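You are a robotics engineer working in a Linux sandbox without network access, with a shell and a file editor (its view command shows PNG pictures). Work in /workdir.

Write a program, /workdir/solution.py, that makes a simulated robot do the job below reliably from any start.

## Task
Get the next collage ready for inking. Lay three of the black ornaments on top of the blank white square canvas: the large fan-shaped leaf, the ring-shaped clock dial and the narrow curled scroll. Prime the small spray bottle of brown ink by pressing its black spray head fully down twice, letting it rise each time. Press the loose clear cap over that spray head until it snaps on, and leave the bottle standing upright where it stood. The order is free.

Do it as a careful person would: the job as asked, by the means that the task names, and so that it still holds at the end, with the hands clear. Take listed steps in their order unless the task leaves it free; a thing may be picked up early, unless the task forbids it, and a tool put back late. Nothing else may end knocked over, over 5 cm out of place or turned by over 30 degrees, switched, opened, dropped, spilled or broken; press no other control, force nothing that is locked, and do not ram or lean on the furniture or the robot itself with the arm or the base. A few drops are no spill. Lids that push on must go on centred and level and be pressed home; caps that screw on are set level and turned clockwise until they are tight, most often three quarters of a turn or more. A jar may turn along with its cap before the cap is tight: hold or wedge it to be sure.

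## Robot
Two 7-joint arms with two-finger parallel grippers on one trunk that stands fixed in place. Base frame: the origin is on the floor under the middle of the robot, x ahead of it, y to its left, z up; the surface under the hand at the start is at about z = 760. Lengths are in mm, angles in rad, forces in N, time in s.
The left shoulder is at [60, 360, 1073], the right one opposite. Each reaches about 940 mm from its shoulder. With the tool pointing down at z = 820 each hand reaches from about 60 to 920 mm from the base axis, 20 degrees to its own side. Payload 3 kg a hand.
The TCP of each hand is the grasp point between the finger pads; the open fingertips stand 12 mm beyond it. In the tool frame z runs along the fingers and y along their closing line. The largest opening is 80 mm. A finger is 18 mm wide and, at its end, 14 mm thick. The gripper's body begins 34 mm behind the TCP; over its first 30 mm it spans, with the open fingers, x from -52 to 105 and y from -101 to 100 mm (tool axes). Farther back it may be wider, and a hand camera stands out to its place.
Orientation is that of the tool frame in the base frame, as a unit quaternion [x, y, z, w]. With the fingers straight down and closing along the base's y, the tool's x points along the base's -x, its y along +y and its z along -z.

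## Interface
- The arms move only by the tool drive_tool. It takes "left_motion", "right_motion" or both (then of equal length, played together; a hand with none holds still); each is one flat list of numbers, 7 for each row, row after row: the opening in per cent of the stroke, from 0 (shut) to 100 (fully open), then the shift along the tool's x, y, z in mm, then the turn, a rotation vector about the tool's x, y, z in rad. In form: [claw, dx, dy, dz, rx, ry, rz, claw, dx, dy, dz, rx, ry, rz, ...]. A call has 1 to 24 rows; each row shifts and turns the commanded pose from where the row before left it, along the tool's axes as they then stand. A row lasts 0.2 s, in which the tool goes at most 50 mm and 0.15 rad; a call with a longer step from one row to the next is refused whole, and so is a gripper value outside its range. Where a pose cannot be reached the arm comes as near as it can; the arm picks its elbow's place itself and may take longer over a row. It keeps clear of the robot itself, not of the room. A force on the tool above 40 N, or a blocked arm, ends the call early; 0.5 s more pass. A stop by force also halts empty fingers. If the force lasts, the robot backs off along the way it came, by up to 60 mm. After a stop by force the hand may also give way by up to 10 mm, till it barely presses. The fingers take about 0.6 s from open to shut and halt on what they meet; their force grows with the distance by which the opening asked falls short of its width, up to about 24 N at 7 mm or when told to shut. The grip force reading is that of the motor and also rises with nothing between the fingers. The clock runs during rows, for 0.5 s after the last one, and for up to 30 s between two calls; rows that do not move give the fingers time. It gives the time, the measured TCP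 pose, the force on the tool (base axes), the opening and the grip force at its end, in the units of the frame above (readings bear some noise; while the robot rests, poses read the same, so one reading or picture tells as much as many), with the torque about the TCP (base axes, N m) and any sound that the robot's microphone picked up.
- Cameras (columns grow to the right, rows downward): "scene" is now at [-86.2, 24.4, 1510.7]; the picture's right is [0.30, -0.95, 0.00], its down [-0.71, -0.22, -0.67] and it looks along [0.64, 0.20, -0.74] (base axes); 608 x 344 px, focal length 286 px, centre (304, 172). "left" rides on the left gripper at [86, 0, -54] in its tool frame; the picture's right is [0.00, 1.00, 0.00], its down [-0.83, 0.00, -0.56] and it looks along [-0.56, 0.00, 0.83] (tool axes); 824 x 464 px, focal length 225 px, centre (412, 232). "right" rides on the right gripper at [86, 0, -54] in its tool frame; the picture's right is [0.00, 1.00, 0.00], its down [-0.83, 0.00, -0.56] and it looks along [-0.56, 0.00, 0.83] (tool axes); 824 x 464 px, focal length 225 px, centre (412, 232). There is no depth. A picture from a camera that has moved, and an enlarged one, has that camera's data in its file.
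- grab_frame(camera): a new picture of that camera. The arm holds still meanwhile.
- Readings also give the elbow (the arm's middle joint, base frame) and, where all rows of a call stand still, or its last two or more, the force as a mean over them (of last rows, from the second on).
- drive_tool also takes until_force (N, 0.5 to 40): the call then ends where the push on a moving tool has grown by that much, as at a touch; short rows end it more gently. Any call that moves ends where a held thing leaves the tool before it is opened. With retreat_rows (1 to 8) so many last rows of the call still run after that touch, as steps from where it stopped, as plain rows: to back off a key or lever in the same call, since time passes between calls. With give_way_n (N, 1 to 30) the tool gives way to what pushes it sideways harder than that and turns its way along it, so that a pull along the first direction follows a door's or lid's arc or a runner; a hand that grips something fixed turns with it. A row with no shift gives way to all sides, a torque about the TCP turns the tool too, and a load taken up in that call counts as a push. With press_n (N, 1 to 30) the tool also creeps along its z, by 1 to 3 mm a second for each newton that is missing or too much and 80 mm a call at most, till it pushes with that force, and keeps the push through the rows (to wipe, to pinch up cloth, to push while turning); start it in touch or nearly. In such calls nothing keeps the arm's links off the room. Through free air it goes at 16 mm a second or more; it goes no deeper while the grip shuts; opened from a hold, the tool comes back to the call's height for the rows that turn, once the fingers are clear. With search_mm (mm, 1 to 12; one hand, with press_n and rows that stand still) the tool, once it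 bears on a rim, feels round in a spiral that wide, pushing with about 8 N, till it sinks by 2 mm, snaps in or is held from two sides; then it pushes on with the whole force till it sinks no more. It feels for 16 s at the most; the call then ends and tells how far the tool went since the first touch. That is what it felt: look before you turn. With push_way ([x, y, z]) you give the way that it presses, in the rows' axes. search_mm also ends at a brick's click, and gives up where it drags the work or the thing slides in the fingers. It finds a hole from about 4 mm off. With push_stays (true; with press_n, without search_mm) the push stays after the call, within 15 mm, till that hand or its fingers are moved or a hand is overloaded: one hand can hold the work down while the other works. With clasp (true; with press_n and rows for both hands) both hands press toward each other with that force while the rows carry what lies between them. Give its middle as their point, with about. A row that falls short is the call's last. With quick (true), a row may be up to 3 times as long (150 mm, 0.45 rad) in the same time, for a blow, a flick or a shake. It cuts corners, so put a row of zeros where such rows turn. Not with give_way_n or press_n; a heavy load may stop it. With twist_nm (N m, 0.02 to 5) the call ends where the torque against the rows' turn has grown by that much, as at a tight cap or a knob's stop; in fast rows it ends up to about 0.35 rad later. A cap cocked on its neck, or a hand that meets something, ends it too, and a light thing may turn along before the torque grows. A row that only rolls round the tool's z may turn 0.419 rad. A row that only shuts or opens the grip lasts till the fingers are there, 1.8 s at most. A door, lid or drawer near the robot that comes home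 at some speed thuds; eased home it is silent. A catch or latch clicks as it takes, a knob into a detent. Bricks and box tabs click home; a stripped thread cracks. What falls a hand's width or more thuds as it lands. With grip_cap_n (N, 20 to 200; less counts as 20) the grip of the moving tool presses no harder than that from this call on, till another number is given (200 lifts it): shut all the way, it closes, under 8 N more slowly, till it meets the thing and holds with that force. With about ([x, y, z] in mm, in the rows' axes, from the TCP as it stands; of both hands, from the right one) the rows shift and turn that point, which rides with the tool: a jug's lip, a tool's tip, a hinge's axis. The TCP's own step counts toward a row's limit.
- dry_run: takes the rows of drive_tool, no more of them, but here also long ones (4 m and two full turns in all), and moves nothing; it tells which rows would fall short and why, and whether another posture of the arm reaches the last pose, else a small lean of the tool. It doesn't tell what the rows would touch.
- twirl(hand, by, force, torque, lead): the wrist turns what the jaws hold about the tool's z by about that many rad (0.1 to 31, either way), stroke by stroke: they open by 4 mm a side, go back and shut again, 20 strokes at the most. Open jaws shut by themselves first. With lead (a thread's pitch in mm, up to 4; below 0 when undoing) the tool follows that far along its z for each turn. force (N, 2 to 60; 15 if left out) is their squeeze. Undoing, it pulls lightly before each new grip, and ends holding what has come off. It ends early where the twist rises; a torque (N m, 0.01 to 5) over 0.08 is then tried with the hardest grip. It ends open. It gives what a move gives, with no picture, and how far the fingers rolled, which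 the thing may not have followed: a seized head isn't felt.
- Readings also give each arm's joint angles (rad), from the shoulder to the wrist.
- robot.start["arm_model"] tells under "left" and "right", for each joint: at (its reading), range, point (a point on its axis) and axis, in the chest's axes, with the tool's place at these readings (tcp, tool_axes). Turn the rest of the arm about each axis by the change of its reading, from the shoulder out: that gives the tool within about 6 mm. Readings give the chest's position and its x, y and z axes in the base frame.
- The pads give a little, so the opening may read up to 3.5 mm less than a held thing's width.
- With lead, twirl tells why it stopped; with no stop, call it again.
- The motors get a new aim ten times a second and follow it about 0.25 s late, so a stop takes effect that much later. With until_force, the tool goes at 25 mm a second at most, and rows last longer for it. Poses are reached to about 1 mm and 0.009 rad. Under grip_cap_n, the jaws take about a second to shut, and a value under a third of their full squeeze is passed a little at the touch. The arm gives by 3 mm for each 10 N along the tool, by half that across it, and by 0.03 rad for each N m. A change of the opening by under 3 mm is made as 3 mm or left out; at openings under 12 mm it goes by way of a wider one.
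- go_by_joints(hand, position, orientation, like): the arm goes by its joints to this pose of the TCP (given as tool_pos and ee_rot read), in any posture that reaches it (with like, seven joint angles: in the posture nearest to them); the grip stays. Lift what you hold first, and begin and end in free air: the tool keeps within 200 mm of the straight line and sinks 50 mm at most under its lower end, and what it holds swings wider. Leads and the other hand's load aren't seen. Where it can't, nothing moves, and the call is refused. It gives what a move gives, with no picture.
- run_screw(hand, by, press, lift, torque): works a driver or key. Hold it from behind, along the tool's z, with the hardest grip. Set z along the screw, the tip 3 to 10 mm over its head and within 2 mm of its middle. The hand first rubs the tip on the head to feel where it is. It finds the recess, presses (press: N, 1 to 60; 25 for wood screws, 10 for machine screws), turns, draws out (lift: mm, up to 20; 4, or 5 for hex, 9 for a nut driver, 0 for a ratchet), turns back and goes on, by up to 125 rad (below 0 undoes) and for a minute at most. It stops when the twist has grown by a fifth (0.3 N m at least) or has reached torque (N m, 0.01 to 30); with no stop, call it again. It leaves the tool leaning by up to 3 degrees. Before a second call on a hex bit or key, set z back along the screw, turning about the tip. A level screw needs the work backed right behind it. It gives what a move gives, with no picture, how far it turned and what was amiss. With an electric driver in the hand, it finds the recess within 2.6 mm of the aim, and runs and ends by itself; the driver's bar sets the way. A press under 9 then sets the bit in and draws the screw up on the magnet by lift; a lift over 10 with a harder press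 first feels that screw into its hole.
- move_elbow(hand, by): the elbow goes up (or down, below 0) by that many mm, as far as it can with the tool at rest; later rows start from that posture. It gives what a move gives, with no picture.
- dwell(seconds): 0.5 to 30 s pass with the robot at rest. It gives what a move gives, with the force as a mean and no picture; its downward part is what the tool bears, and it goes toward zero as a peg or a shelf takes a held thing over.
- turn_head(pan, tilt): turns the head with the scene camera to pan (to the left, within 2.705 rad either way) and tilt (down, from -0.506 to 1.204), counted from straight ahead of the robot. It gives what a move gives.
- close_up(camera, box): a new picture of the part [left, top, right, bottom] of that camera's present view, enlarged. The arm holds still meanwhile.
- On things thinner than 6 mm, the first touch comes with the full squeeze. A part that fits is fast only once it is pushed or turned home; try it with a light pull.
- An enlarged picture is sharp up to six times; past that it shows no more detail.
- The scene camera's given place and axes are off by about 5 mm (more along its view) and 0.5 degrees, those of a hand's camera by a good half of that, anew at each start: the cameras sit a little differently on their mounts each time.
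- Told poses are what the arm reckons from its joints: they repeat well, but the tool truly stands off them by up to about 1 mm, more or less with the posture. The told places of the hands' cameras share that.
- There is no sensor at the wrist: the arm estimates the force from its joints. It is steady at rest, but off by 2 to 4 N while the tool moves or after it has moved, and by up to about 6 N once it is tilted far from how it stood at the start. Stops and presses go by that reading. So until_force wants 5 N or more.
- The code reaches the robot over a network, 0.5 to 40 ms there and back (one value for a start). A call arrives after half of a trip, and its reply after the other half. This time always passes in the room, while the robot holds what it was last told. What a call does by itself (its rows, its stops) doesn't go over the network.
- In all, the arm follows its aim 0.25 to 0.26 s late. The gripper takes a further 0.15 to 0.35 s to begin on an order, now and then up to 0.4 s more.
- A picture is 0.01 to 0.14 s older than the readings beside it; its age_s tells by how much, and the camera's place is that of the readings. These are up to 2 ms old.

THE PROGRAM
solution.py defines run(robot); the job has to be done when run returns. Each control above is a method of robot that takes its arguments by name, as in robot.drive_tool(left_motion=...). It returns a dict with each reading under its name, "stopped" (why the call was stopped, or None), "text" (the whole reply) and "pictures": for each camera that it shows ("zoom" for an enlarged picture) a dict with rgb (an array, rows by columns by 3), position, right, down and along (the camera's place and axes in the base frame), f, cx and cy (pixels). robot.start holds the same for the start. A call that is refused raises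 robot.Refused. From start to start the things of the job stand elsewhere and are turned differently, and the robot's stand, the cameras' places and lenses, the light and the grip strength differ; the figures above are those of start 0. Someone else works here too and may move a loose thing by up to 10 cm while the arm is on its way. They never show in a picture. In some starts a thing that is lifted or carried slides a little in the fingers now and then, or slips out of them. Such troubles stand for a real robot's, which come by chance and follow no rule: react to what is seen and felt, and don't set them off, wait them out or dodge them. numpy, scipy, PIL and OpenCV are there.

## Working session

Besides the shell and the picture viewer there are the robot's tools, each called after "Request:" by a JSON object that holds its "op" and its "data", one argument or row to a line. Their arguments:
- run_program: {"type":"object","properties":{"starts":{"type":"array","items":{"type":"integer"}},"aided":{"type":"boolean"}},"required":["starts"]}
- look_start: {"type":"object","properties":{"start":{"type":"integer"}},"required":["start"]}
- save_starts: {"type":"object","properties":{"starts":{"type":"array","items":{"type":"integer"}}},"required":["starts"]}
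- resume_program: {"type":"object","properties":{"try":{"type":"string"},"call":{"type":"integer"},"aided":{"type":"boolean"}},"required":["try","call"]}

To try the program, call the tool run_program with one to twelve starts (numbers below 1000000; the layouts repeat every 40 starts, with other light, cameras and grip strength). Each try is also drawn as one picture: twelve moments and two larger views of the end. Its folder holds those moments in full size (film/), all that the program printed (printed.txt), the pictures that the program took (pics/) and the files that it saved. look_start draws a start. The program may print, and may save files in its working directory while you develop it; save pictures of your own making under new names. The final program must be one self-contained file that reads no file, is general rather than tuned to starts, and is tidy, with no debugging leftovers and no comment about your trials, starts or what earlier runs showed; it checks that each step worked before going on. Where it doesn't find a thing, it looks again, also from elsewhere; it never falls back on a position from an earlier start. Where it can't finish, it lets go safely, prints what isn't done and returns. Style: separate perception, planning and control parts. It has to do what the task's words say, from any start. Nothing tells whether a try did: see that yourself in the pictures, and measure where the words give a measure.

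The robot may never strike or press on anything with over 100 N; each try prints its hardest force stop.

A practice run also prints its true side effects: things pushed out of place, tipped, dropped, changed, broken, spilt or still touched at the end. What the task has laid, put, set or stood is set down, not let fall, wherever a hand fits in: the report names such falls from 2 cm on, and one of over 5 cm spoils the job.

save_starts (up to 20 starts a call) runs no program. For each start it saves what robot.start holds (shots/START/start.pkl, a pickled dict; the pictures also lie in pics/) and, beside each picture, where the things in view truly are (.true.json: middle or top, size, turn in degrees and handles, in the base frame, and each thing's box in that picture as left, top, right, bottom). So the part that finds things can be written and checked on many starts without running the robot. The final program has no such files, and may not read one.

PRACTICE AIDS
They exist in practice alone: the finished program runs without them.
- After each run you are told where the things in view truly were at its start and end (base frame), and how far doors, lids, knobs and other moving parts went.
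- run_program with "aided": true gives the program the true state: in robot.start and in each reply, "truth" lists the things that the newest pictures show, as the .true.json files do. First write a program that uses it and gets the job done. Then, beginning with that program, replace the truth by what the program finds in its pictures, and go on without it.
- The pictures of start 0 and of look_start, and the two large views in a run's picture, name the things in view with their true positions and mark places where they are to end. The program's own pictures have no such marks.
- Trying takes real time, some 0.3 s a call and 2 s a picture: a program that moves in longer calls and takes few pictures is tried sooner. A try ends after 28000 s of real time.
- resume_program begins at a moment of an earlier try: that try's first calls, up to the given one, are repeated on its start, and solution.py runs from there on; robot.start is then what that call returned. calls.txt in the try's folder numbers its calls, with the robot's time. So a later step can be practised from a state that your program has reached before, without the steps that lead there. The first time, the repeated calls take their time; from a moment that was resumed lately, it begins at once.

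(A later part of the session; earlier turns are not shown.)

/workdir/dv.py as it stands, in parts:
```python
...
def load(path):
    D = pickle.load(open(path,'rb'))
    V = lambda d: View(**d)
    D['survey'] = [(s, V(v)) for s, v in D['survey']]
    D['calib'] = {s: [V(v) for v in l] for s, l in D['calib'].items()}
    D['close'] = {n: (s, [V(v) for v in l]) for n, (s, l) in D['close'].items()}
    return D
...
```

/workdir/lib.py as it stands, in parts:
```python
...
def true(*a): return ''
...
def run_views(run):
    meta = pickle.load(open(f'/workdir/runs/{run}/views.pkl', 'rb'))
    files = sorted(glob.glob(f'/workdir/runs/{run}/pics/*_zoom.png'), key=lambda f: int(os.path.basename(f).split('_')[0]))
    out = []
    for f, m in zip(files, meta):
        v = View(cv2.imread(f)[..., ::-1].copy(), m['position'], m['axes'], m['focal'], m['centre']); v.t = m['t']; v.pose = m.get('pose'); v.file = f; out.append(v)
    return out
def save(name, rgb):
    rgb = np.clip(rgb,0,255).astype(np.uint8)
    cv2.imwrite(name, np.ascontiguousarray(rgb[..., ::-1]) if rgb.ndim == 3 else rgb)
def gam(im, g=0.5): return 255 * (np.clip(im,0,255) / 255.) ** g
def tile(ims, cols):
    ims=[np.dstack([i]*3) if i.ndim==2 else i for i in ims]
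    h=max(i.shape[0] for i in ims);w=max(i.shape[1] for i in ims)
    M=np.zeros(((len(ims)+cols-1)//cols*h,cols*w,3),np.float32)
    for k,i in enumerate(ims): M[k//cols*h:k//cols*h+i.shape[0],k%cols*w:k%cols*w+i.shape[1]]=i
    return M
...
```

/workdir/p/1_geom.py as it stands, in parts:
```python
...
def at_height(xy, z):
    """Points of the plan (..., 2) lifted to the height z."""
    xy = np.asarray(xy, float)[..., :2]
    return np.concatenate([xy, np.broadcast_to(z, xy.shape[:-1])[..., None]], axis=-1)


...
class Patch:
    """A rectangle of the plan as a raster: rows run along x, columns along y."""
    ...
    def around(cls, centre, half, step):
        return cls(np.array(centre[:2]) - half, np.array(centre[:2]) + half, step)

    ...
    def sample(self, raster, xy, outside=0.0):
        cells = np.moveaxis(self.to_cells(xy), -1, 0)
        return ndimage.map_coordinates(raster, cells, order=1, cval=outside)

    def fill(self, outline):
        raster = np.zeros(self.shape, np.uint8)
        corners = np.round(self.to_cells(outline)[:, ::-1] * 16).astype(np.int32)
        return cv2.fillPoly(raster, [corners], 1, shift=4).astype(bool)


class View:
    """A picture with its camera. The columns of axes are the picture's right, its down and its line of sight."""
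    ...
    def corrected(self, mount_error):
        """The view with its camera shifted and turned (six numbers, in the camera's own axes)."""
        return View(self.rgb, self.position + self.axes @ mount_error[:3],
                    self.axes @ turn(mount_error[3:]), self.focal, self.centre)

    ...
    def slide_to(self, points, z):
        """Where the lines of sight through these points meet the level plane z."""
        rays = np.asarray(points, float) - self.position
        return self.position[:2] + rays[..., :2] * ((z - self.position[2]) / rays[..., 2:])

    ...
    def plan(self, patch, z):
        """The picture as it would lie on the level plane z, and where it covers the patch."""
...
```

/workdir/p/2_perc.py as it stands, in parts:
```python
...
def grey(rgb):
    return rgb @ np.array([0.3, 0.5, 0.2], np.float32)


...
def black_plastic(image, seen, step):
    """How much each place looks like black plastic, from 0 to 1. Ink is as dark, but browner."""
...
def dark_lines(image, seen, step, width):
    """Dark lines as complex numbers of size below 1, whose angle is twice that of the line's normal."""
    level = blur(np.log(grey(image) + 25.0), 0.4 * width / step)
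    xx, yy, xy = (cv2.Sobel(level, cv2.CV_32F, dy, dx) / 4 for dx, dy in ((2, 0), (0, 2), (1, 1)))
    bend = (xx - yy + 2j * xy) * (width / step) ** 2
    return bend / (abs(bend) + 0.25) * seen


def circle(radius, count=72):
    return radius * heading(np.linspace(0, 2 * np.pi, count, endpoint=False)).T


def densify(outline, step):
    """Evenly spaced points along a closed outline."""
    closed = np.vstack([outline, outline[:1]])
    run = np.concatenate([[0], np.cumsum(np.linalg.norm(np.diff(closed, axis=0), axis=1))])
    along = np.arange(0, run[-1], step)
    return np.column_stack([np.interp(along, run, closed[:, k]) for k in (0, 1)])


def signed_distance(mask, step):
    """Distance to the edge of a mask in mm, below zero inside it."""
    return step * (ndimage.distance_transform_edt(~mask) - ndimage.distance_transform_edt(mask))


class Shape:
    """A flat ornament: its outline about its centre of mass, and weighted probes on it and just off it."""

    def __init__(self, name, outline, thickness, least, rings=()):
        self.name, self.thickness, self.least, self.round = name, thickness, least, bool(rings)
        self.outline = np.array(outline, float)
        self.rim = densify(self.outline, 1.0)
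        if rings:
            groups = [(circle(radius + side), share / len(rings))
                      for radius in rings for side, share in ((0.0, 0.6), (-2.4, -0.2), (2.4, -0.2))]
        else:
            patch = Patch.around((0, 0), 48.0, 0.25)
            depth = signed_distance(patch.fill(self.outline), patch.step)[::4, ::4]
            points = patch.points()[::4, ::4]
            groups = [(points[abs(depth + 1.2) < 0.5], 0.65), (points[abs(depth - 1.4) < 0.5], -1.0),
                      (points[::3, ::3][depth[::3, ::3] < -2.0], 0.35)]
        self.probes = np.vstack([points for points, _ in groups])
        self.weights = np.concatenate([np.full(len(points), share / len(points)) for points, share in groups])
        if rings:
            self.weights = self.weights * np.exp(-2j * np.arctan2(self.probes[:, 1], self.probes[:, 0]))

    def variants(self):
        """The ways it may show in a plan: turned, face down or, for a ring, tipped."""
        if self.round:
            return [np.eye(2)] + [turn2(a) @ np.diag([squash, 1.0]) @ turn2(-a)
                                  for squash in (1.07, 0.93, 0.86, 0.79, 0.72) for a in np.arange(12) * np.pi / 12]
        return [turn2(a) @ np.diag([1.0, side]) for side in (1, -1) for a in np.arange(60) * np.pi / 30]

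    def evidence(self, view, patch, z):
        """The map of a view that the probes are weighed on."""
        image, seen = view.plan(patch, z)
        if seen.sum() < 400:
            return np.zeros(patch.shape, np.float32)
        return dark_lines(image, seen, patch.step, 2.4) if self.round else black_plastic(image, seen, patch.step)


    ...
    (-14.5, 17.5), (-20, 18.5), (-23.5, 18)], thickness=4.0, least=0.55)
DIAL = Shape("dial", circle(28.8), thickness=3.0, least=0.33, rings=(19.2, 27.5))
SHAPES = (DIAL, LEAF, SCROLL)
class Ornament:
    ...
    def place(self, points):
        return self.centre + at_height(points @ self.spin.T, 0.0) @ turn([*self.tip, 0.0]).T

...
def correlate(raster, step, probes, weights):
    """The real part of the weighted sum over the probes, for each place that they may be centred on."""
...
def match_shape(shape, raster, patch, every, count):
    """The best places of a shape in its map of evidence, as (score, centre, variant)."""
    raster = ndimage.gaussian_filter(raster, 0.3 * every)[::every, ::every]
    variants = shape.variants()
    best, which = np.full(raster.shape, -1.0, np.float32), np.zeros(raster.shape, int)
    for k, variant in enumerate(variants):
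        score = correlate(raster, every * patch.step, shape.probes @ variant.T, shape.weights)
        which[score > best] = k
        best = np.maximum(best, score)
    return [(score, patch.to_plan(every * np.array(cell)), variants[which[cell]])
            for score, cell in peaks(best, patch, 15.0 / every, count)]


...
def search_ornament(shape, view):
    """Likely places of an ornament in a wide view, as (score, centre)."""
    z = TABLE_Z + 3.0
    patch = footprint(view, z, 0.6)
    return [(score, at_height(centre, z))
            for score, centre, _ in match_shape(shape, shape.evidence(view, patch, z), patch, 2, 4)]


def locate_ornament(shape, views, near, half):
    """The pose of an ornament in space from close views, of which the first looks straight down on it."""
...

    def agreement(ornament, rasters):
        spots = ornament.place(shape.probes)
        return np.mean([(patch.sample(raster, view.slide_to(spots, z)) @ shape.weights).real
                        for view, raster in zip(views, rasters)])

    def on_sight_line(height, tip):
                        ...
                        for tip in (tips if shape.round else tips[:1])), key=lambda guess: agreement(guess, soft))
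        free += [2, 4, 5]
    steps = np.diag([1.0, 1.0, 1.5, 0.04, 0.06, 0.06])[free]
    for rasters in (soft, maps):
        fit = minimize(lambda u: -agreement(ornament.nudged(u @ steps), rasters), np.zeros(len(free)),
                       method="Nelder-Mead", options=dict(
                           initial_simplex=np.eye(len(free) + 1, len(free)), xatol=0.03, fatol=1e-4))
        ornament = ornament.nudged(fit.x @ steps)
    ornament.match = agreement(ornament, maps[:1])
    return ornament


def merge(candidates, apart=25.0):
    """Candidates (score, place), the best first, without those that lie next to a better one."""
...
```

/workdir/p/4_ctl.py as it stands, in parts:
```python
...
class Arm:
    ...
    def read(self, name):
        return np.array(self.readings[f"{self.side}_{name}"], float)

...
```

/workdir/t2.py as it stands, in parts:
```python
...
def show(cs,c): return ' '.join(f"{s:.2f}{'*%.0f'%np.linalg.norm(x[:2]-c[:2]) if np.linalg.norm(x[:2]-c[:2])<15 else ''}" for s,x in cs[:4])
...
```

Request:
{"op": "resume_program", "data": {
  "try": "019_start1",
  "call": 104,
  "aided": true
}}

```text
start 1: the program ran to its end; ended at 259 s after 159 calls; force stops 0; side effects: brown mister overcap is still touched; picture: runs/021_start1/film.png
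truly, at the start (base frame, mm): acanthus leaf ornament middle [682.0, 122.0, 764.0], turned -90.0 degrees; blank canvas middle [364.0, 106.0, 768.0], turned -139.0 degrees; clock dial ornament middle [609.0, 204.0, 762.0], turned 49.0 degrees; scroll ornament middle [700.0, 42.0, 763.0], turned -90.0 degrees; brown ink mister spray head middle [420.0, -70.0, 859.0], slid to -0.0 (shut 0.0, open 5.0); brown ink mister pump collar middle [420.0, -70.0, 806.0], turned -90.0 degrees; paper violet middle [616.0, 328.0, 789.0], turned -90.0 degrees; paper violet middle [558.0, 342.0, 789.0], turned -90.0 degrees; paper violet middle [593.0, 371.0, 789.0], turned -90.0 degrees; paper violet middle [639.0, 376.0, 789.0], turned -90.0 degrees; trinket dish middle [593.0, 371.0, 782.0], turned -90.0 degrees; paper violet middle [556.0, 398.0, 789.0], turned -90.0 degrees; pressed sisal pad middle [593.0, 371.0, 774.0], turned -90.0 degrees; paper violet middle [604.0, 416.0, 789.0], turned -90.0 degrees; teal ink mister spray head middle [580.0, -380.0, 859.0], slid to -0.0 (shut 0.0, open 5.0); teal ink mister clear overcap middle [580.0, -380.0, 856.0], turned -90.0 degrees
truly, at the end (base frame, mm): acanthus leaf ornament middle [682.0, 122.0, 764.0], turned -90.0 degrees; blank canvas middle [364.0, 106.0, 768.0], turned -139.0 degrees; clock dial ornament middle [609.0, 204.0, 762.0], turned 49.0 degrees; scroll ornament middle [700.0, 42.0, 763.0], turned -90.0 degrees; brown ink mister spray head middle [420.0, -57.0, 867.0], slid to -0.0 (shut 0.0, open 5.0); brown ink mister pump collar middle [418.0, -62.0, 815.0], turned -85.0 degrees; brown ink mister clear overcap middle [420.0, -56.0, 868.0], turned -90.0 degrees; brown ink mister middle [417.0, -63.0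, 806.0], turned -85.0 degrees; keyhole ornament middle [650.0, -150.0, 763.0], turned -90.0 degrees; filigree diamond ornament middle [650.0, -210.0, 762.0], turned -90.0 degrees; paint-stained paper sheet middle [684.0, 80.0, 762.0], its own corners [[532.0, 180.0, 761.0], [540.0, -30.0, 761.0], [828.0, -14.0, 778.0], [829.0, 190.0, 765.0]], 100% lying open; silicone craft mat middle [725.0, -10.0, 760.0], turned -90.0 degrees; teal ink mister spray head middle [580.0, -380.0, 859.0], slid to -0.0 (shut 0.0, open 5.0); teal ink mister clear overcap middle [580.0, -380.0, 856.0], turned -90.0 degrees; teal ink mister pump collar middle [580.0, -380.0, 806.0], turned -90.0 degrees; teal ink mister middle [580.0, -380.0, 797.0], turned -90.0 degrees
truly, parts that move: brown ink mister spray head slides from 0 (shut) to 5 (open) mm: -0 at the start, -0 to -0 on the way, -0 at the end; teal ink mister spray head slides from 0 (shut) to 5 (open) mm: -0 at the start, -0 to -0 on the way, -0 at the end
```

```bash
cd /workdir && d=$(ls -d runs/* | tail -1); cut -c1-150 $d/log.txt | grep -v truth | head -130
```

```text
143   measured (0.30 -0.78) (0.22 -1.34 25.01) 0.89 0.81 off (-1.09 -0.27 -3.80)
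147   measured (-0.22 0.26) (0.22 -1.34 25.01) 0.89 0 off (0.48 -0.43 -4.29)
147 trial 0 0 0 low edge at x 0.00
149      (-0.34 0.45 -1.29) 1.10
150      (0.46 -0.27 0.01) 0.20
150      (-0.25 0.41 0.01) 1.60
151      (-0.25 0.41 0.11) 2.30
152      (-0.10 -0.13 0.11) 7.50
152      (-0.48 -0.31 0.21) 7.30
153      (-0.37 -0.12 0.21) 9.70
154      (-0.40 -0.22 0.21) 12.40
155      (-0.50 -0.32 0.31) 14.80
155 blocked
157    back 0.80 (true (420 -70 797) -90 0)
159   measured (0.42 -0.08) (0.22 -1.34 25.01) 0.89 0 off (0.07 0.27 -4.50)
159 trial 0 0 0 low edge at x 0.00
161      (-0.24 -0.57 -1.40) 1.00
162      (-0.94 0.11 -0.30) 1.50
162      (-0.79 -0.05 0.20) 0.50
163      (0.31 0.14 0) 3.40
164      (-0.52 -0.09 0) 5.10
164      (-0.59 -0.46 0) 8.20
165      (-0.65 -0.46 0) 10.50
166      (-0.66 -0.58 0) 12.90
167      (-0.66 -0.40 0) 15.30
167 blocked
169    back 0.00 (true (420 -70 797) -89 0)
172   measured (0.19 0.17) (0.22 -1.34 25.01) 0.89 0 off (0.31 0.01 -4.49)
172 trial 0.30 0 0 low edge at x 0.00
175      (0.44 0.07 -1.49) 1.80
175      (0.28 -0.08 -0.39) 1.80
176      (0.32 0.33 0.11) 2.70
177      (0.19 0.27 0.11) 5.00
178      (-0.16 0.19 0.11) 7.40
178      (-0.60 -0.11 0.31) 9.40
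179      (-0.27 -0.21 0.41) 12.10
180      (-0.25 -0.37 0.41) 13.80
180      (-0.32 -0.17 0.41) 16.00
180 blocked
183    back 0.90 (true (420 -70 797) -89 0)
186   measured (0.05 -0.07) (0.22 -1.34 25.01) 0.89 0 off (-0.90 0.29 -4.19)
186 trial -0.30 0 0 low edge at x 0.00
188      (-0.91 -0.02 -1.39) 0.40
189      (-0.79 0.03 -0.39) -0.20
190      (0.16 0.86 0.21) 0.80
191      (-0.82 -0.06 0.31) 3.30
191      (-0.75 -0.66 0.31) 5.00
192      (-0.73 -0.02 0.41) 8.70
193      (-0.56 -0.14 0.41) 10.10
193      (-0.60 -0.23 0.41) 12.20
194      (-0.53 0.15 0.51) 13.70
195      (-0.70 -0.27 0.51) 17.80
195 blocked
198    back -0.50 (true (420 -70 797) -90 0)
201   measured (0.39 0.01) (0.22 -1.34 25.01) 0.87 0 off (0.59 -0.78 -4.41)
201 trial 0.50 0 -0.05 low edge at x 1.00
204      (0.10 -0.21 -0.21) -1.20
205      (1.50 0.13 0.19) 1.00
206      (0.89 -0.07 0.19) 4.60
206      (0.60 -0.28 0.29) 5.10
207      (0.12 -0.43 0.29) 8.00
208      (0.13 -0.11 0.29) 10.90
208      (-0.25 0.27 0.29) 13.70
209      (-0.13 0.22 0.39) 17.70
209 blocked
211    back 0.00 (true (421 -70 797) -89 0)
215   measured (-0.11 -0.16) (0.22 -1.34 25.01) 0.83 0 off (-0.03 -0.45 -4.50)
215 trial 0.50 0 -0.10 low edge at x 1.00
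217      (0.60 0.38 -1.50) 0.90
218      (0.63 0.48 -0.50) 0.70
219      (0.46 0.19 -0.40) 3.60
219      (-0.05 -0.05 -0.30) 6.60
220      (-0.02 0.11 -0.20) 8.80
221      (0.13 -0.05 1.10) 7.40
221      (-0.10 -0.01 1.39) 7.70
222      (-0.17 -0.38 1.59) 9.80
222 entered
224    back -0.80 (true (421 -69 797) -89 0)
228   measured (-1.15 2.47) (0.22 -1.34 25.01) 0.83 0 off (0.93 -1.97 -4.83)
228 trial -0.50 0 0.10 low edge at x -1.00
231      (-0.77 -0.49 -0.63) 0.70
232      (-0.64 -0.05 -0.63) 2.90
232      (-1.12 0.06 -0.75) 4.10
233      (-1 0 -0.64) 6.40
234      (-0.95 -0.26 -0.65) 8.80
234      (-0.85 -0.16 -0.14) 4.60
235      (-0.46 -0.18 2.35) 6.60
235 entered
237    back -0.10 (true (419 -67 797) -89 0)
239   measured (0.10 4.72) (0.22 -1.34 25.01) 0.20 0 off (4.85 -1.78 -4.66)
239 trial 0.50 0 -0.15 low edge at x 1.00
241      (-0.08 0.20 -1.46) 0.10
242      (0.34 -0.38 -0.26) 1.00
242      (0.60 -0.26 0.44) 1.60
243      (0.38 -0.28 1.54) 2.60
243 entered
244    back 0.40 (true (423 -59 805) -86 12)
248   measured (0.47 4.03) (0.22 -1.34 25.01) 0.54 0 off (3.49 -1.23 -4.02)
248 trial -0.50 0 0.15 low edge at x -1.00
251      (-0 0.11 -0.83) 1.10
252      (-0.20 -0.13 0.27) 2.20
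253      (-0.42 -0.16 0.27) 4.50
254      (-0.82 -0.41 0.57) 6.90
254      (-0.84 0.13 0.87) 8.80
255      (-1.09 -0.05 0.97) 10.00
256      (-0.93 0.16 1.37) 10.60
256      (-0.34 0.12 3.08) 9.40
256 entered
259    back 1.10 (true (417 -69 803) -86 8)
```

```bash
cd /workdir && python - <<'E'
from lib import *
V = run_views('019_start1')
sel = [v for v in V if 320 < v.t < 329] + [v for v in V if 404 < v.t < 413]
print([round(v.t) for v in sel])
ims = []
for v, c in zip(sel, [(609, 204)] * 6):
    patch = Patch.around((595, 212), 60, 0.3)
    image, seen = v.plan(patch, 762.5)
    ims.append(gam(image, 0.6))
save('v/a.png', tile(ims, 3))
E
grep 'search dial' runs/019_start1/log.txt | cut -c1-250
```

```text
[324, 326, 328, 408, 410, 412]
303 search dial [(0.39, array([609., 205.])), (0.37, array([563., -60.])), (0.32, array([579., 222.]))]
```

View /workdir/v/a.png

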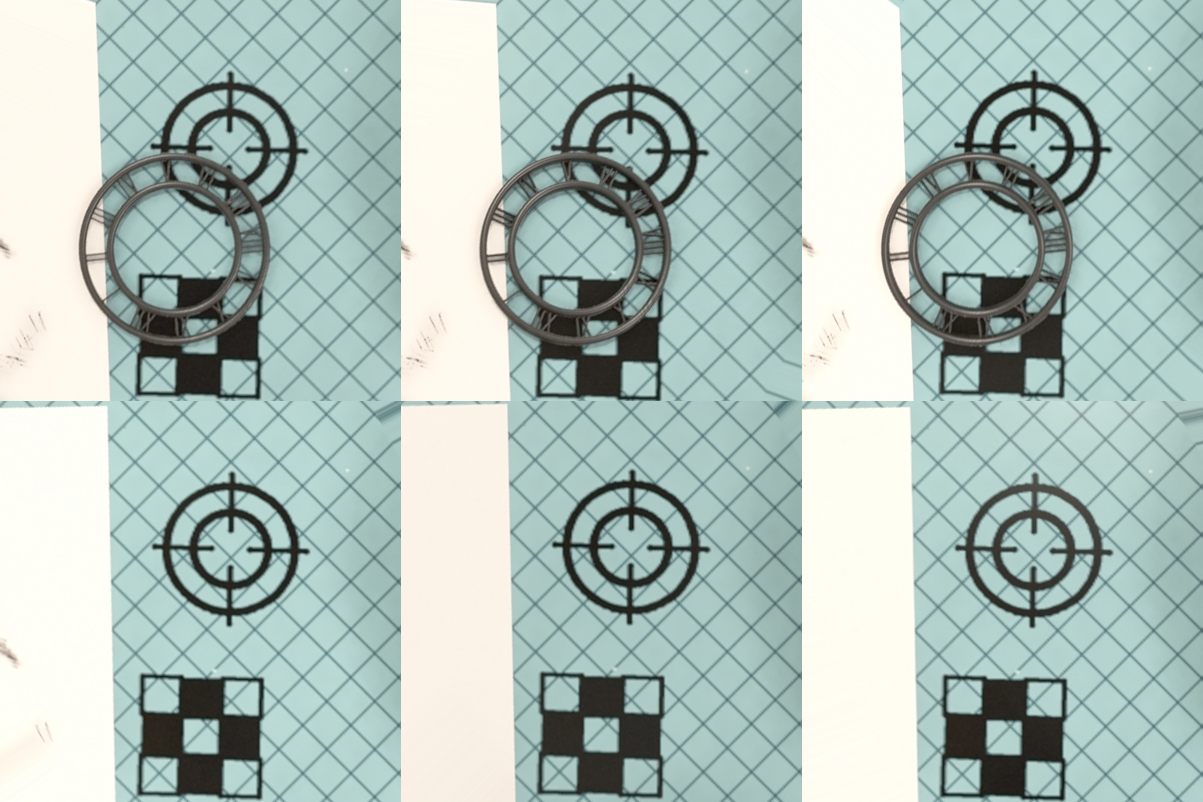

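```bash
cd /workdir && python - <<'E'
s = open('p/2_perc.py').read()
a = s.index('class Shape:'); b = s.index('    def variants(self):')
s = s[:a] + '''class Shape:
    """A flat ornament: its outline about its centre of mass, and the parts that must all show.

    A part is a set of weighted probes on the ornament and just off it.
    """

    def __init__(self, name, outline, thickness, least, rings=()):
        self.name, self.thickness, self.least, self.round = name, thickness, least, bool(rings)
        self.outline = np.array(outline, float)
        self.rim = densify(self.outline, 1.0)
        self.parts = [self.ring_probes(radius) for radius in rings] or [self.outline_probes()]

    @staticmethod
    def weighted(*groups):
        return (np.vstack([points for points, _ in groups]),
                np.concatenate([np.full(len(points), share / len(points)) for points, share in groups]))

    def ring_probes(self, radius):
        probes, weights = self.weighted((circle(radius), 0.6), (circle(radius - 2.4), -0.2), (circle(radius + 2.4), -0.2))
        return probes, weights * np.exp(-2j * np.arctan2(probes[:, 1], probes[:, 0]))

    def outline_probes(self):
        patch = Patch.around((0, 0), 48.0, 0.25)
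        depth = signed_distance(patch.fill(self.outline), patch.step)[::4, ::4]
        points = patch.points()[::4, ::4]
        return self.weighted((points[abs(depth + 1.2) < 0.5], 0.65), (points[abs(depth - 1.4) < 0.5], -1.0),
                             (points[::3, ::3][depth[::3, ::3] < -2.0], 0.35))

''' + s[b:]
s = s.replace('''        score = correlate(raster, every * patch.step, shape.probes @ variant.T, shape.weights)
''', '''        score = np.min([correlate(raster, every * patch.step, probes @ variant.T, weights)
                        for probes, weights in shape.parts], axis=0)
''')
s = s.replace('''    def agreement(ornament, rasters):
        spots = ornament.place(shape.probes)
        return np.mean([(patch.sample(raster, view.slide_to(spots, z)) @ shape.weights).real
                        for view, raster in zip(views, rasters)])
''', '''    def agreement(ornament, rasters, combine=np.mean):
        return combine([(patch.sample(raster, view.slide_to(ornament.place(probes), z)) @ weights).real
                        for view, raster in zip(views, rasters) for probes, weights in shape.parts])
''')
s = s.replace("ornament.match = agreement(ornament, maps[:1])", "ornament.match = agreement(ornament, maps[:1], np.min)")
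open('p/2_perc.py','w').write(s)
E
cat t2.py | head -40
```

```text
from dv import *
globals().update(lib('b_calib','c_plastic','d_orn','e_round','f_things'))
np.set_printoptions(precision=1,suppress=True)
def show(cs,c): return ' '.join(f"{s:.2f}{'*%.0f'%np.linalg.norm(x[:2]-c[:2]) if np.linalg.norm(x[:2]-c[:2])<15 else ''}" for s,x in cs[:4])
for p in RUNS:
    D=loadc(p); V=[v for s,v in D['survey']]; T=lambda n: np.array(D['truth'][n]['centre'])
    t2=time.time()
    b=merge(sum([search_bottle(v) for v in V],[])); t3=time.time()
    c=merge(sum([search_cap(v) for v in V],[])); t4=time.time()
    print(tag(p),'| bottle',show(b,T('brown ink mister')),'| cap',show(c,T('brown ink mister clear overcap')),np.diff([t2,t3,t4]))
```

```bash
cd /workdir && cat >> lib.py <<'E'
RUNS = sorted(glob.glob('/workdir/runs/00[78]_start*/data.pkl'))
def tag(p): return p.split('start')[1].split('/')[0]
def loadc(p):
    D = pickle.load(open(p, 'rb')); C = pickle.load(open('/workdir/calib.pkl', 'rb')); t = tag(p)
    mk = lambda d, s: View(d['rgb'], d['position'], d['axes'], d['focal'], d['centre']).corrected(C[t, s])
    D['survey'] = [mk(v, s) for s, v in D['survey']]
    D['close'] = {n: [mk(v, s) for v in l] for n, (s, l) in D['close'].items()}
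    return D
def show(cs, c): return ' '.join(f"{s:.2f}{'*%.0f' % np.linalg.norm(x[:2]-c[:2]) if np.linalg.norm(x[:2]-c[:2]) < 15 else '(%.0f,%.0f)' % tuple(x[:2])}" for s, x in cs[:4])
E
cat > t6.py <<'E'
from lib import *
for p in RUNS:
    D = loadc(p); c = np.array(D['truth']['clock dial ornament']['centre'])
    found = merge(sum([search_ornament(DIAL, v) for v in D['survey']], []))
    views = [l for n, l in D['close'].items() if 'dial' in n][0]
    o = locate_ornament(DIAL, views, at_height(c, 763), 50)
    print(tag(p), c, show(found, c), '|', len(views), o.centre - c, np.degrees(o.tip), round(o.match, 2))
V = run_views('019_start1')
c = np.array([609, 204, 762.])
print(show(merge(sum([search_ornament(DIAL, v) for v in V if 18 < v.t < 70], [])), c))
for a, b, c in ((320, 329, c), (404, 413, np.array([579, 221, 762.]))):
    o = locate_ornament(DIAL, [v for v in V if a < v.t < b], c, 50); print(o.centre - c, np.degrees(o.tip), o.match)
E
time python t6.py
```

```text
9 [685.  96. 762.] 0.57*3 0.20(943,-342) 0.19(655,-164) 0.19(677,130) | 3 [ 0.06  0.07 -2.53] [-1.48 -0.61] 0.59
0 [747. 158. 763.] 0.59*1 0.21(838,-234) 0.21(571,220) 0.19(562,-56) | 3 [-0.18 -0.95 -2.07] [ 0.93 -3.37] 0.71
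11 [780.  51. 775.] 0.25*8 0.24(838,-338) 0.20(558,-158) 0.18(571,119) | 3 [-1.38 -0.59 -1.7 ] [-3.19 21.72] 0.65
12 [776. 208. 768.] 0.46*3 0.23(837,-185) 0.20(558,-8) 0.19(571,271) | 3 [ 0.39  0.16 -0.86] [-5.25 10.3 ] 0.71
2 [606.  66. 763.] 0.52*2 0.22(837,-235) 0.21(579,229) 0.18(571,-63) | 3 [ 0.59 -0.93 -3.07] [ 0.84 -2.46] 0.51
44 [662. 187. 763.] 0.45*3 0.23(837,-235) 0.21(576,228) 0.21(560,-56) | 3 [-1.38 -1.34 -2.27] [-0.07 -0.79] 0.57
5 [549.  58. 763.] 0.66*1 0.23(838,-236) 0.21(579,212) 0.20(559,-58) | 3 [ 0.18 -0.3   0.28] [ 0.09 -1.14] 0.82
56 [ 645. -148.  762.] 0.52*0 0.20(678,112) 0.19(798,116) 0.18(944,-341) | 3 [-1.27 -1.04 -1.63] [0.93 1.97] 0.23
7 [593. 250. 763.] 0.50*3 0.25(838,-184) 0.20(560,-9) 0.18(700,266) | 3 [-2.28  1.2  -2.03] [-1.27 -0.46] 0.56
0.35*1 0.22(590,224) 0.22(838,-236) 0.21(557,-58)
[ 0.91  0.4  -1.6 ] [-2.61  3.93] 0.33140481073201533
[-0.9  -8.26 -3.26] [ -5.56 -30.58] 0.18763825498171863
real	2m47.305s
user	2m46.194s
sys	0m1.495s
```

```bash
cd /workdir && cat > t7.py <<'E'
from lib import *
ims = []; cases = []
for p in RUNS:
    D = loadc(p); c = np.array(D['truth']['clock dial ornament']['centre'])
    cases.append((tag(p), c, [l for n, l in D['close'].items() if 'dial' in n][0]))
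V = run_views('019_start1')
cases.append(('1', np.array([609, 204, 762.]), [v for v in V if 320 < v.t < 329]))
cases.append(('F', np.array([579, 221, 762.]), [v for v in V if 404 < v.t < 413]))
pickle.dump([(t, c, [dict(rgb=v.rgb, position=v.position, axes=v.axes, focal=v.focal, centre=v.centre) for v in l]) for t, c, l in cases], open('dial_cases.pkl', 'wb'))
for t, c, views in cases:
    patch = Patch.around(c, 45, 0.3)
    ims.append(gam(views[0].plan(patch, c[2])[0], 0.7))
print([t for t, _, _ in cases])
save('v/a.png', tile(ims, 4))
E
python t7.py
```

```text
['9', '0', '11', '12', '2', '44', '5', '56', '7', '1', 'F']
```

View /workdir/v/a.png

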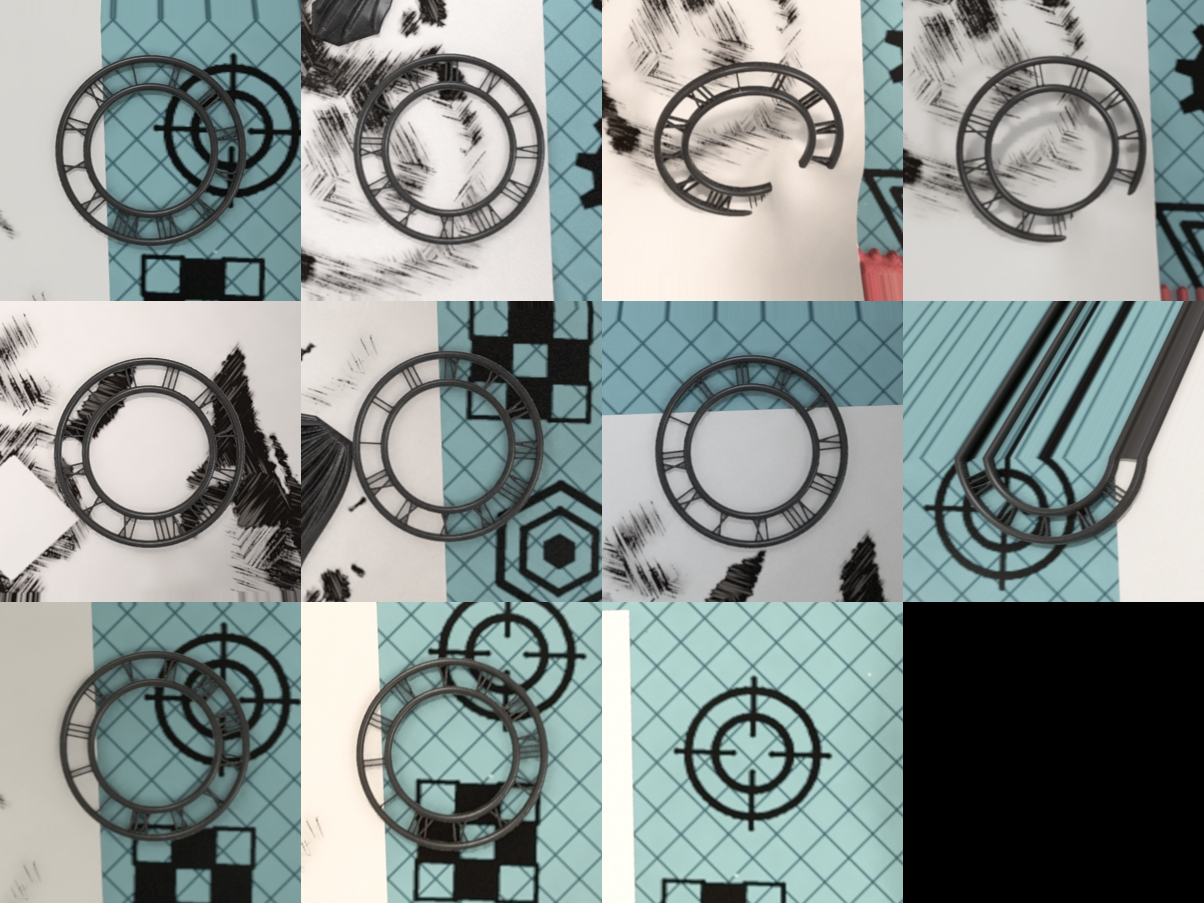

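```bash
cd /workdir && cat > t8.py <<'E'
import lib
from lib import *
cases = [(t, c, [View(**d) for d in l]) for t, c, l in pickle.load(open('dial_cases.pkl', 'rb'))]
base = lib.dark_lines
for share in (0.0, 0.3, 0.42):
    def dl(image, seen, step, width):
        floor = share * np.percentile(grey(image)[seen], 70)
        return base(np.maximum(image, floor), seen, step, width)
    lib.dark_lines = dl
    print('share', share)
    for t, c, views in cases:
        if t == '56': continue
        o = locate_ornament(DIAL, views, at_height(c, 763), 50)
        print('  ', t, o.centre - c, np.degrees(o.tip), round(o.match, 2))
E
time python t8.py
```

```text
share 0.0
   9 [ 0.06  0.07 -2.53] [-1.48 -0.61] 0.59
   0 [-0.18 -0.95 -2.07] [ 0.93 -3.37] 0.71
   11 [-1.38 -0.59 -1.7 ] [-3.19 21.72] 0.65
   12 [ 0.39  0.16 -0.86] [-5.25 10.3 ] 0.71
   2 [ 0.59 -0.93 -3.07] [ 0.84 -2.46] 0.51
   44 [-1.38 -1.34 -2.27] [-0.07 -0.79] 0.57
   5 [ 0.18 -0.3   0.28] [ 0.09 -1.14] 0.82
   7 [-2.28  1.2  -2.03] [-1.27 -0.46] 0.56
   1 [ 0.9   0.39 -1.66] [-2.63  4.38] 0.33
   F [ 8.06 -4.12 -0.93] [-25.5  10.1] 0.09
share 0.3
   9 [ 0.08  0.08 -2.06] [-0.26 -1.19] 0.53
   0 [-0.21 -0.8  -1.39] [-0.19 -1.03] 0.7
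   11 [-1.38 -0.58 -1.65] [-3.26 21.66] 0.61
   12 [ 0.32  0.19 -0.67] [-5.36 10.35] 0.66
   2 [ 0.55 -0.4  -2.34] [-0.47 -1.37] 0.59
   44 [-1.55 -1.09 -1.82] [-0.68 -0.91] 0.58
   5 [ 0.21 -0.27  0.35] [ 0.01 -0.9 ] 0.74
   7 [-2.33  1.37 -1.65] [-1.34 -0.94] 0.55
   1 [ 0.8   0.39 -0.78] [-0.78  2.13] 0.47
   F [ 8.02 -4.25 -0.63] [-25.32  10.05] 0.07
share 0.42
   9 [ 0.03  0.02 -1.8 ] [ 0.51 -1.83] 0.38
   0 [-0.25 -0.82 -1.36] [-0.23 -1.2 ] 0.63
   11 [-1.41 -0.57 -1.55] [-3.3  21.71] 0.52
   12 [ 0.3  0.2 -0.7] [-5.39 10.32] 0.59
   2 [ 0.52 -0.4  -2.29] [-0.15 -1.49] 0.53
   44 [-1.57 -1.18 -1.8 ] [-0.04 -0.6 ] 0.49
   5 [ 0.19 -0.31  0.47] [ 0.16 -0.9 ] 0.65
   7 [-2.49  1.35 -1.4 ] [-1.21 -1.5 ] 0.39
   1 [ 0.78  0.35 -0.52] [-0.23  0.85] 0.43
   F [-7.95 -1.24  0.74] [27.41  8.24] 0.12
real	0m21.501s
user	0m21.352s
sys	0m0.354s
```

```bash
cd /workdir && python - <<'E'
s = open('p/2_perc.py').read()
s = s.replace('''        return dark_lines(image, seen, patch.step, 2.4) if self.round else black_plastic(image, seen, patch.step)
''', '''        if not self.round:
            return black_plastic(image, seen, patch.step)
        no_darker_than_plastic = np.maximum(image, 0.3 * np.percentile(grey(image)[seen], 70))
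        return dark_lines(no_darker_than_plastic, seen, patch.step, 2.4)
''').replace("thickness=3.0, least=0.33", "thickness=3.0, least=0.3")
open('p/2_perc.py','w').write(s)
import glob, json, numpy as np
sizes = {}
for k in range(20):
    T = {}
    for f in glob.glob(f'shots/{k}/pics/*.true.json'):
        d = json.load(open(f))
        for t in (d if isinstance(d, list) else d.get('things', d)): T[t['name']] = t
    sh = np.array(T['acanthus leaf ornament']['centre'][:2]) - [682, 122] if 'acanthus leaf ornament' in T else None
    for n, t in T.items():
        if sh is not None and 'size' in t: sizes[n] = (np.array(t['centre']) - [*sh, 0], t['size'], t['yaw'])
    g = lambda n: (np.array(T[n]['centre']) - [*sh, 0], T[n]['tilt'], T[n]['yaw']) if n in T else None
    print(k, sh, 'dial', g('clock dial ornament'), 'canvas', g('blank canvas'))
for n, v in sizes.items():
    if 480 < v[0][0] < 900 and -200 < v[0][1] < 340: print(n, *v)
E
```

```text
0 [0. 0.] dial (array([747., 158., 763.]), 0, -19.0) canvas (array([340., 386., 768.]), 0, -145.0)
1 [0. 0.] dial (array([609., 204., 762.]), 0, 49.0) canvas (array([364., 106., 768.]), 0, -139.0)
2 [0. 0.] dial (array([606.,  66., 763.]), 0, -33.0) canvas (array([292.,  -9., 768.]), 0, 163.0)
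3 [  0. -50.] dial (array([635.,  16., 763.]), 0, -40.0) canvas (array([402., 333., 768.]), 0, 8.0)
4 [0. 0.] dial (array([662., 187., 763.]), 1, 10.0) canvas (array([334., 102., 768.]), 0, 2.0)
5 [0. 0.] dial (array([549.,  58., 763.]), 0, -10.0) canvas (array([290.,  16., 768.]), 0, -112.0)
6 [  0. -50.] dial (array([547.,  30., 763.]), 0, -176.0) canvas (array([364., 242., 768.]), 0, -119.0)
7 [ 0. 50.] dial (array([593., 200., 763.]), 0, 62.0) canvas (array([395., 371., 768.]), 0, 100.0)
8 [0. 0.] dial (array([649.,  33., 763.]), 0, 61.0) canvas (array([345., 179., 768.]), 0, -130.0)
9 [ 100. -100.] dial (array([585., 196., 762.]), 0, -65.0) canvas (array([315., 355., 768.]), 0, -1.0)
10 [  0. -50.] dial (array([612., 137., 763.]), 0, -110.0) canvas (array([369., 308., 768.]), 0, -109.0)
11 [   0. -100.] dial (array([780., 151., 775.]), 23, -67.0) canvas (array([295., 319., 768.]), 0, -96.0)
12 [-1. 50.] dial (array([777., 158., 768.]), 12, -37.0) canvas (array([360.,  90., 768.]), 0, 107.0)
13 [0. 0.] dial (array([592., 175., 763.]), 0, -8.0) canvas (array([315., 333., 768.]), 0, -130.0)
14 [0. 0.] dial (array([748., 163., 763.]), 0, -78.0) canvas (array([383., 309., 768.]), 0, -122.0)
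15 [50. 50.] dial (array([614., 103., 763.]), 0, 39.0) canvas (array([294., 293., 768.]), 0, 54.0)
16 [ 100. -100.] dial (array([545., -48., 762.]), 0, -142.0) canvas (array([325., 341., 768.]), 0, -117.0)
17 [50.  0.] dial (array([562.,   0., 763.]), 0, 92.0) canvas (array([303., 102., 768.]), 0, 34.0)
18 [0. 0.] dial (array([572.,  51., 763.]), 0, -157.0) canvas (array([298., 172., 768.]), 0, 52.0)
19 [50. 50.] dial (array([540.,  93., 763.]), 0, -124.0) canvas (array([361., 109., 768.]), 0, 6.0)
acanthus leaf ornament [682. 122. 764.] [71.0, 69.0, 5.0] -90.0
clock dial ornament [540.  93. 763.] [58.0, 58.0, 3.0] -124.0
scroll ornament [700.  42. 763.] [37.0, 60.0, 4.0] -90.0
keyhole ornament [ 650. -150.  763.] [27.0, 24.0, 4.0] -90.0
paper violet [616. 328. 789.] [29.0, 29.0, 9.0] -90.0
stout mushroom cut-out [709. 269. 761.] [52.0, 33.0, 1.0] -90.0
tall mushroom cut-out [734. 274. 761.] [55.0, 34.0, 1.0] -90.0
cloud cut-out [688. 332. 760.] [31.0, 26.0, 1.0] -90.0
paper blossom [ 801. -125.  783.] [32.0, 34.0, 9.0] -90.0
```

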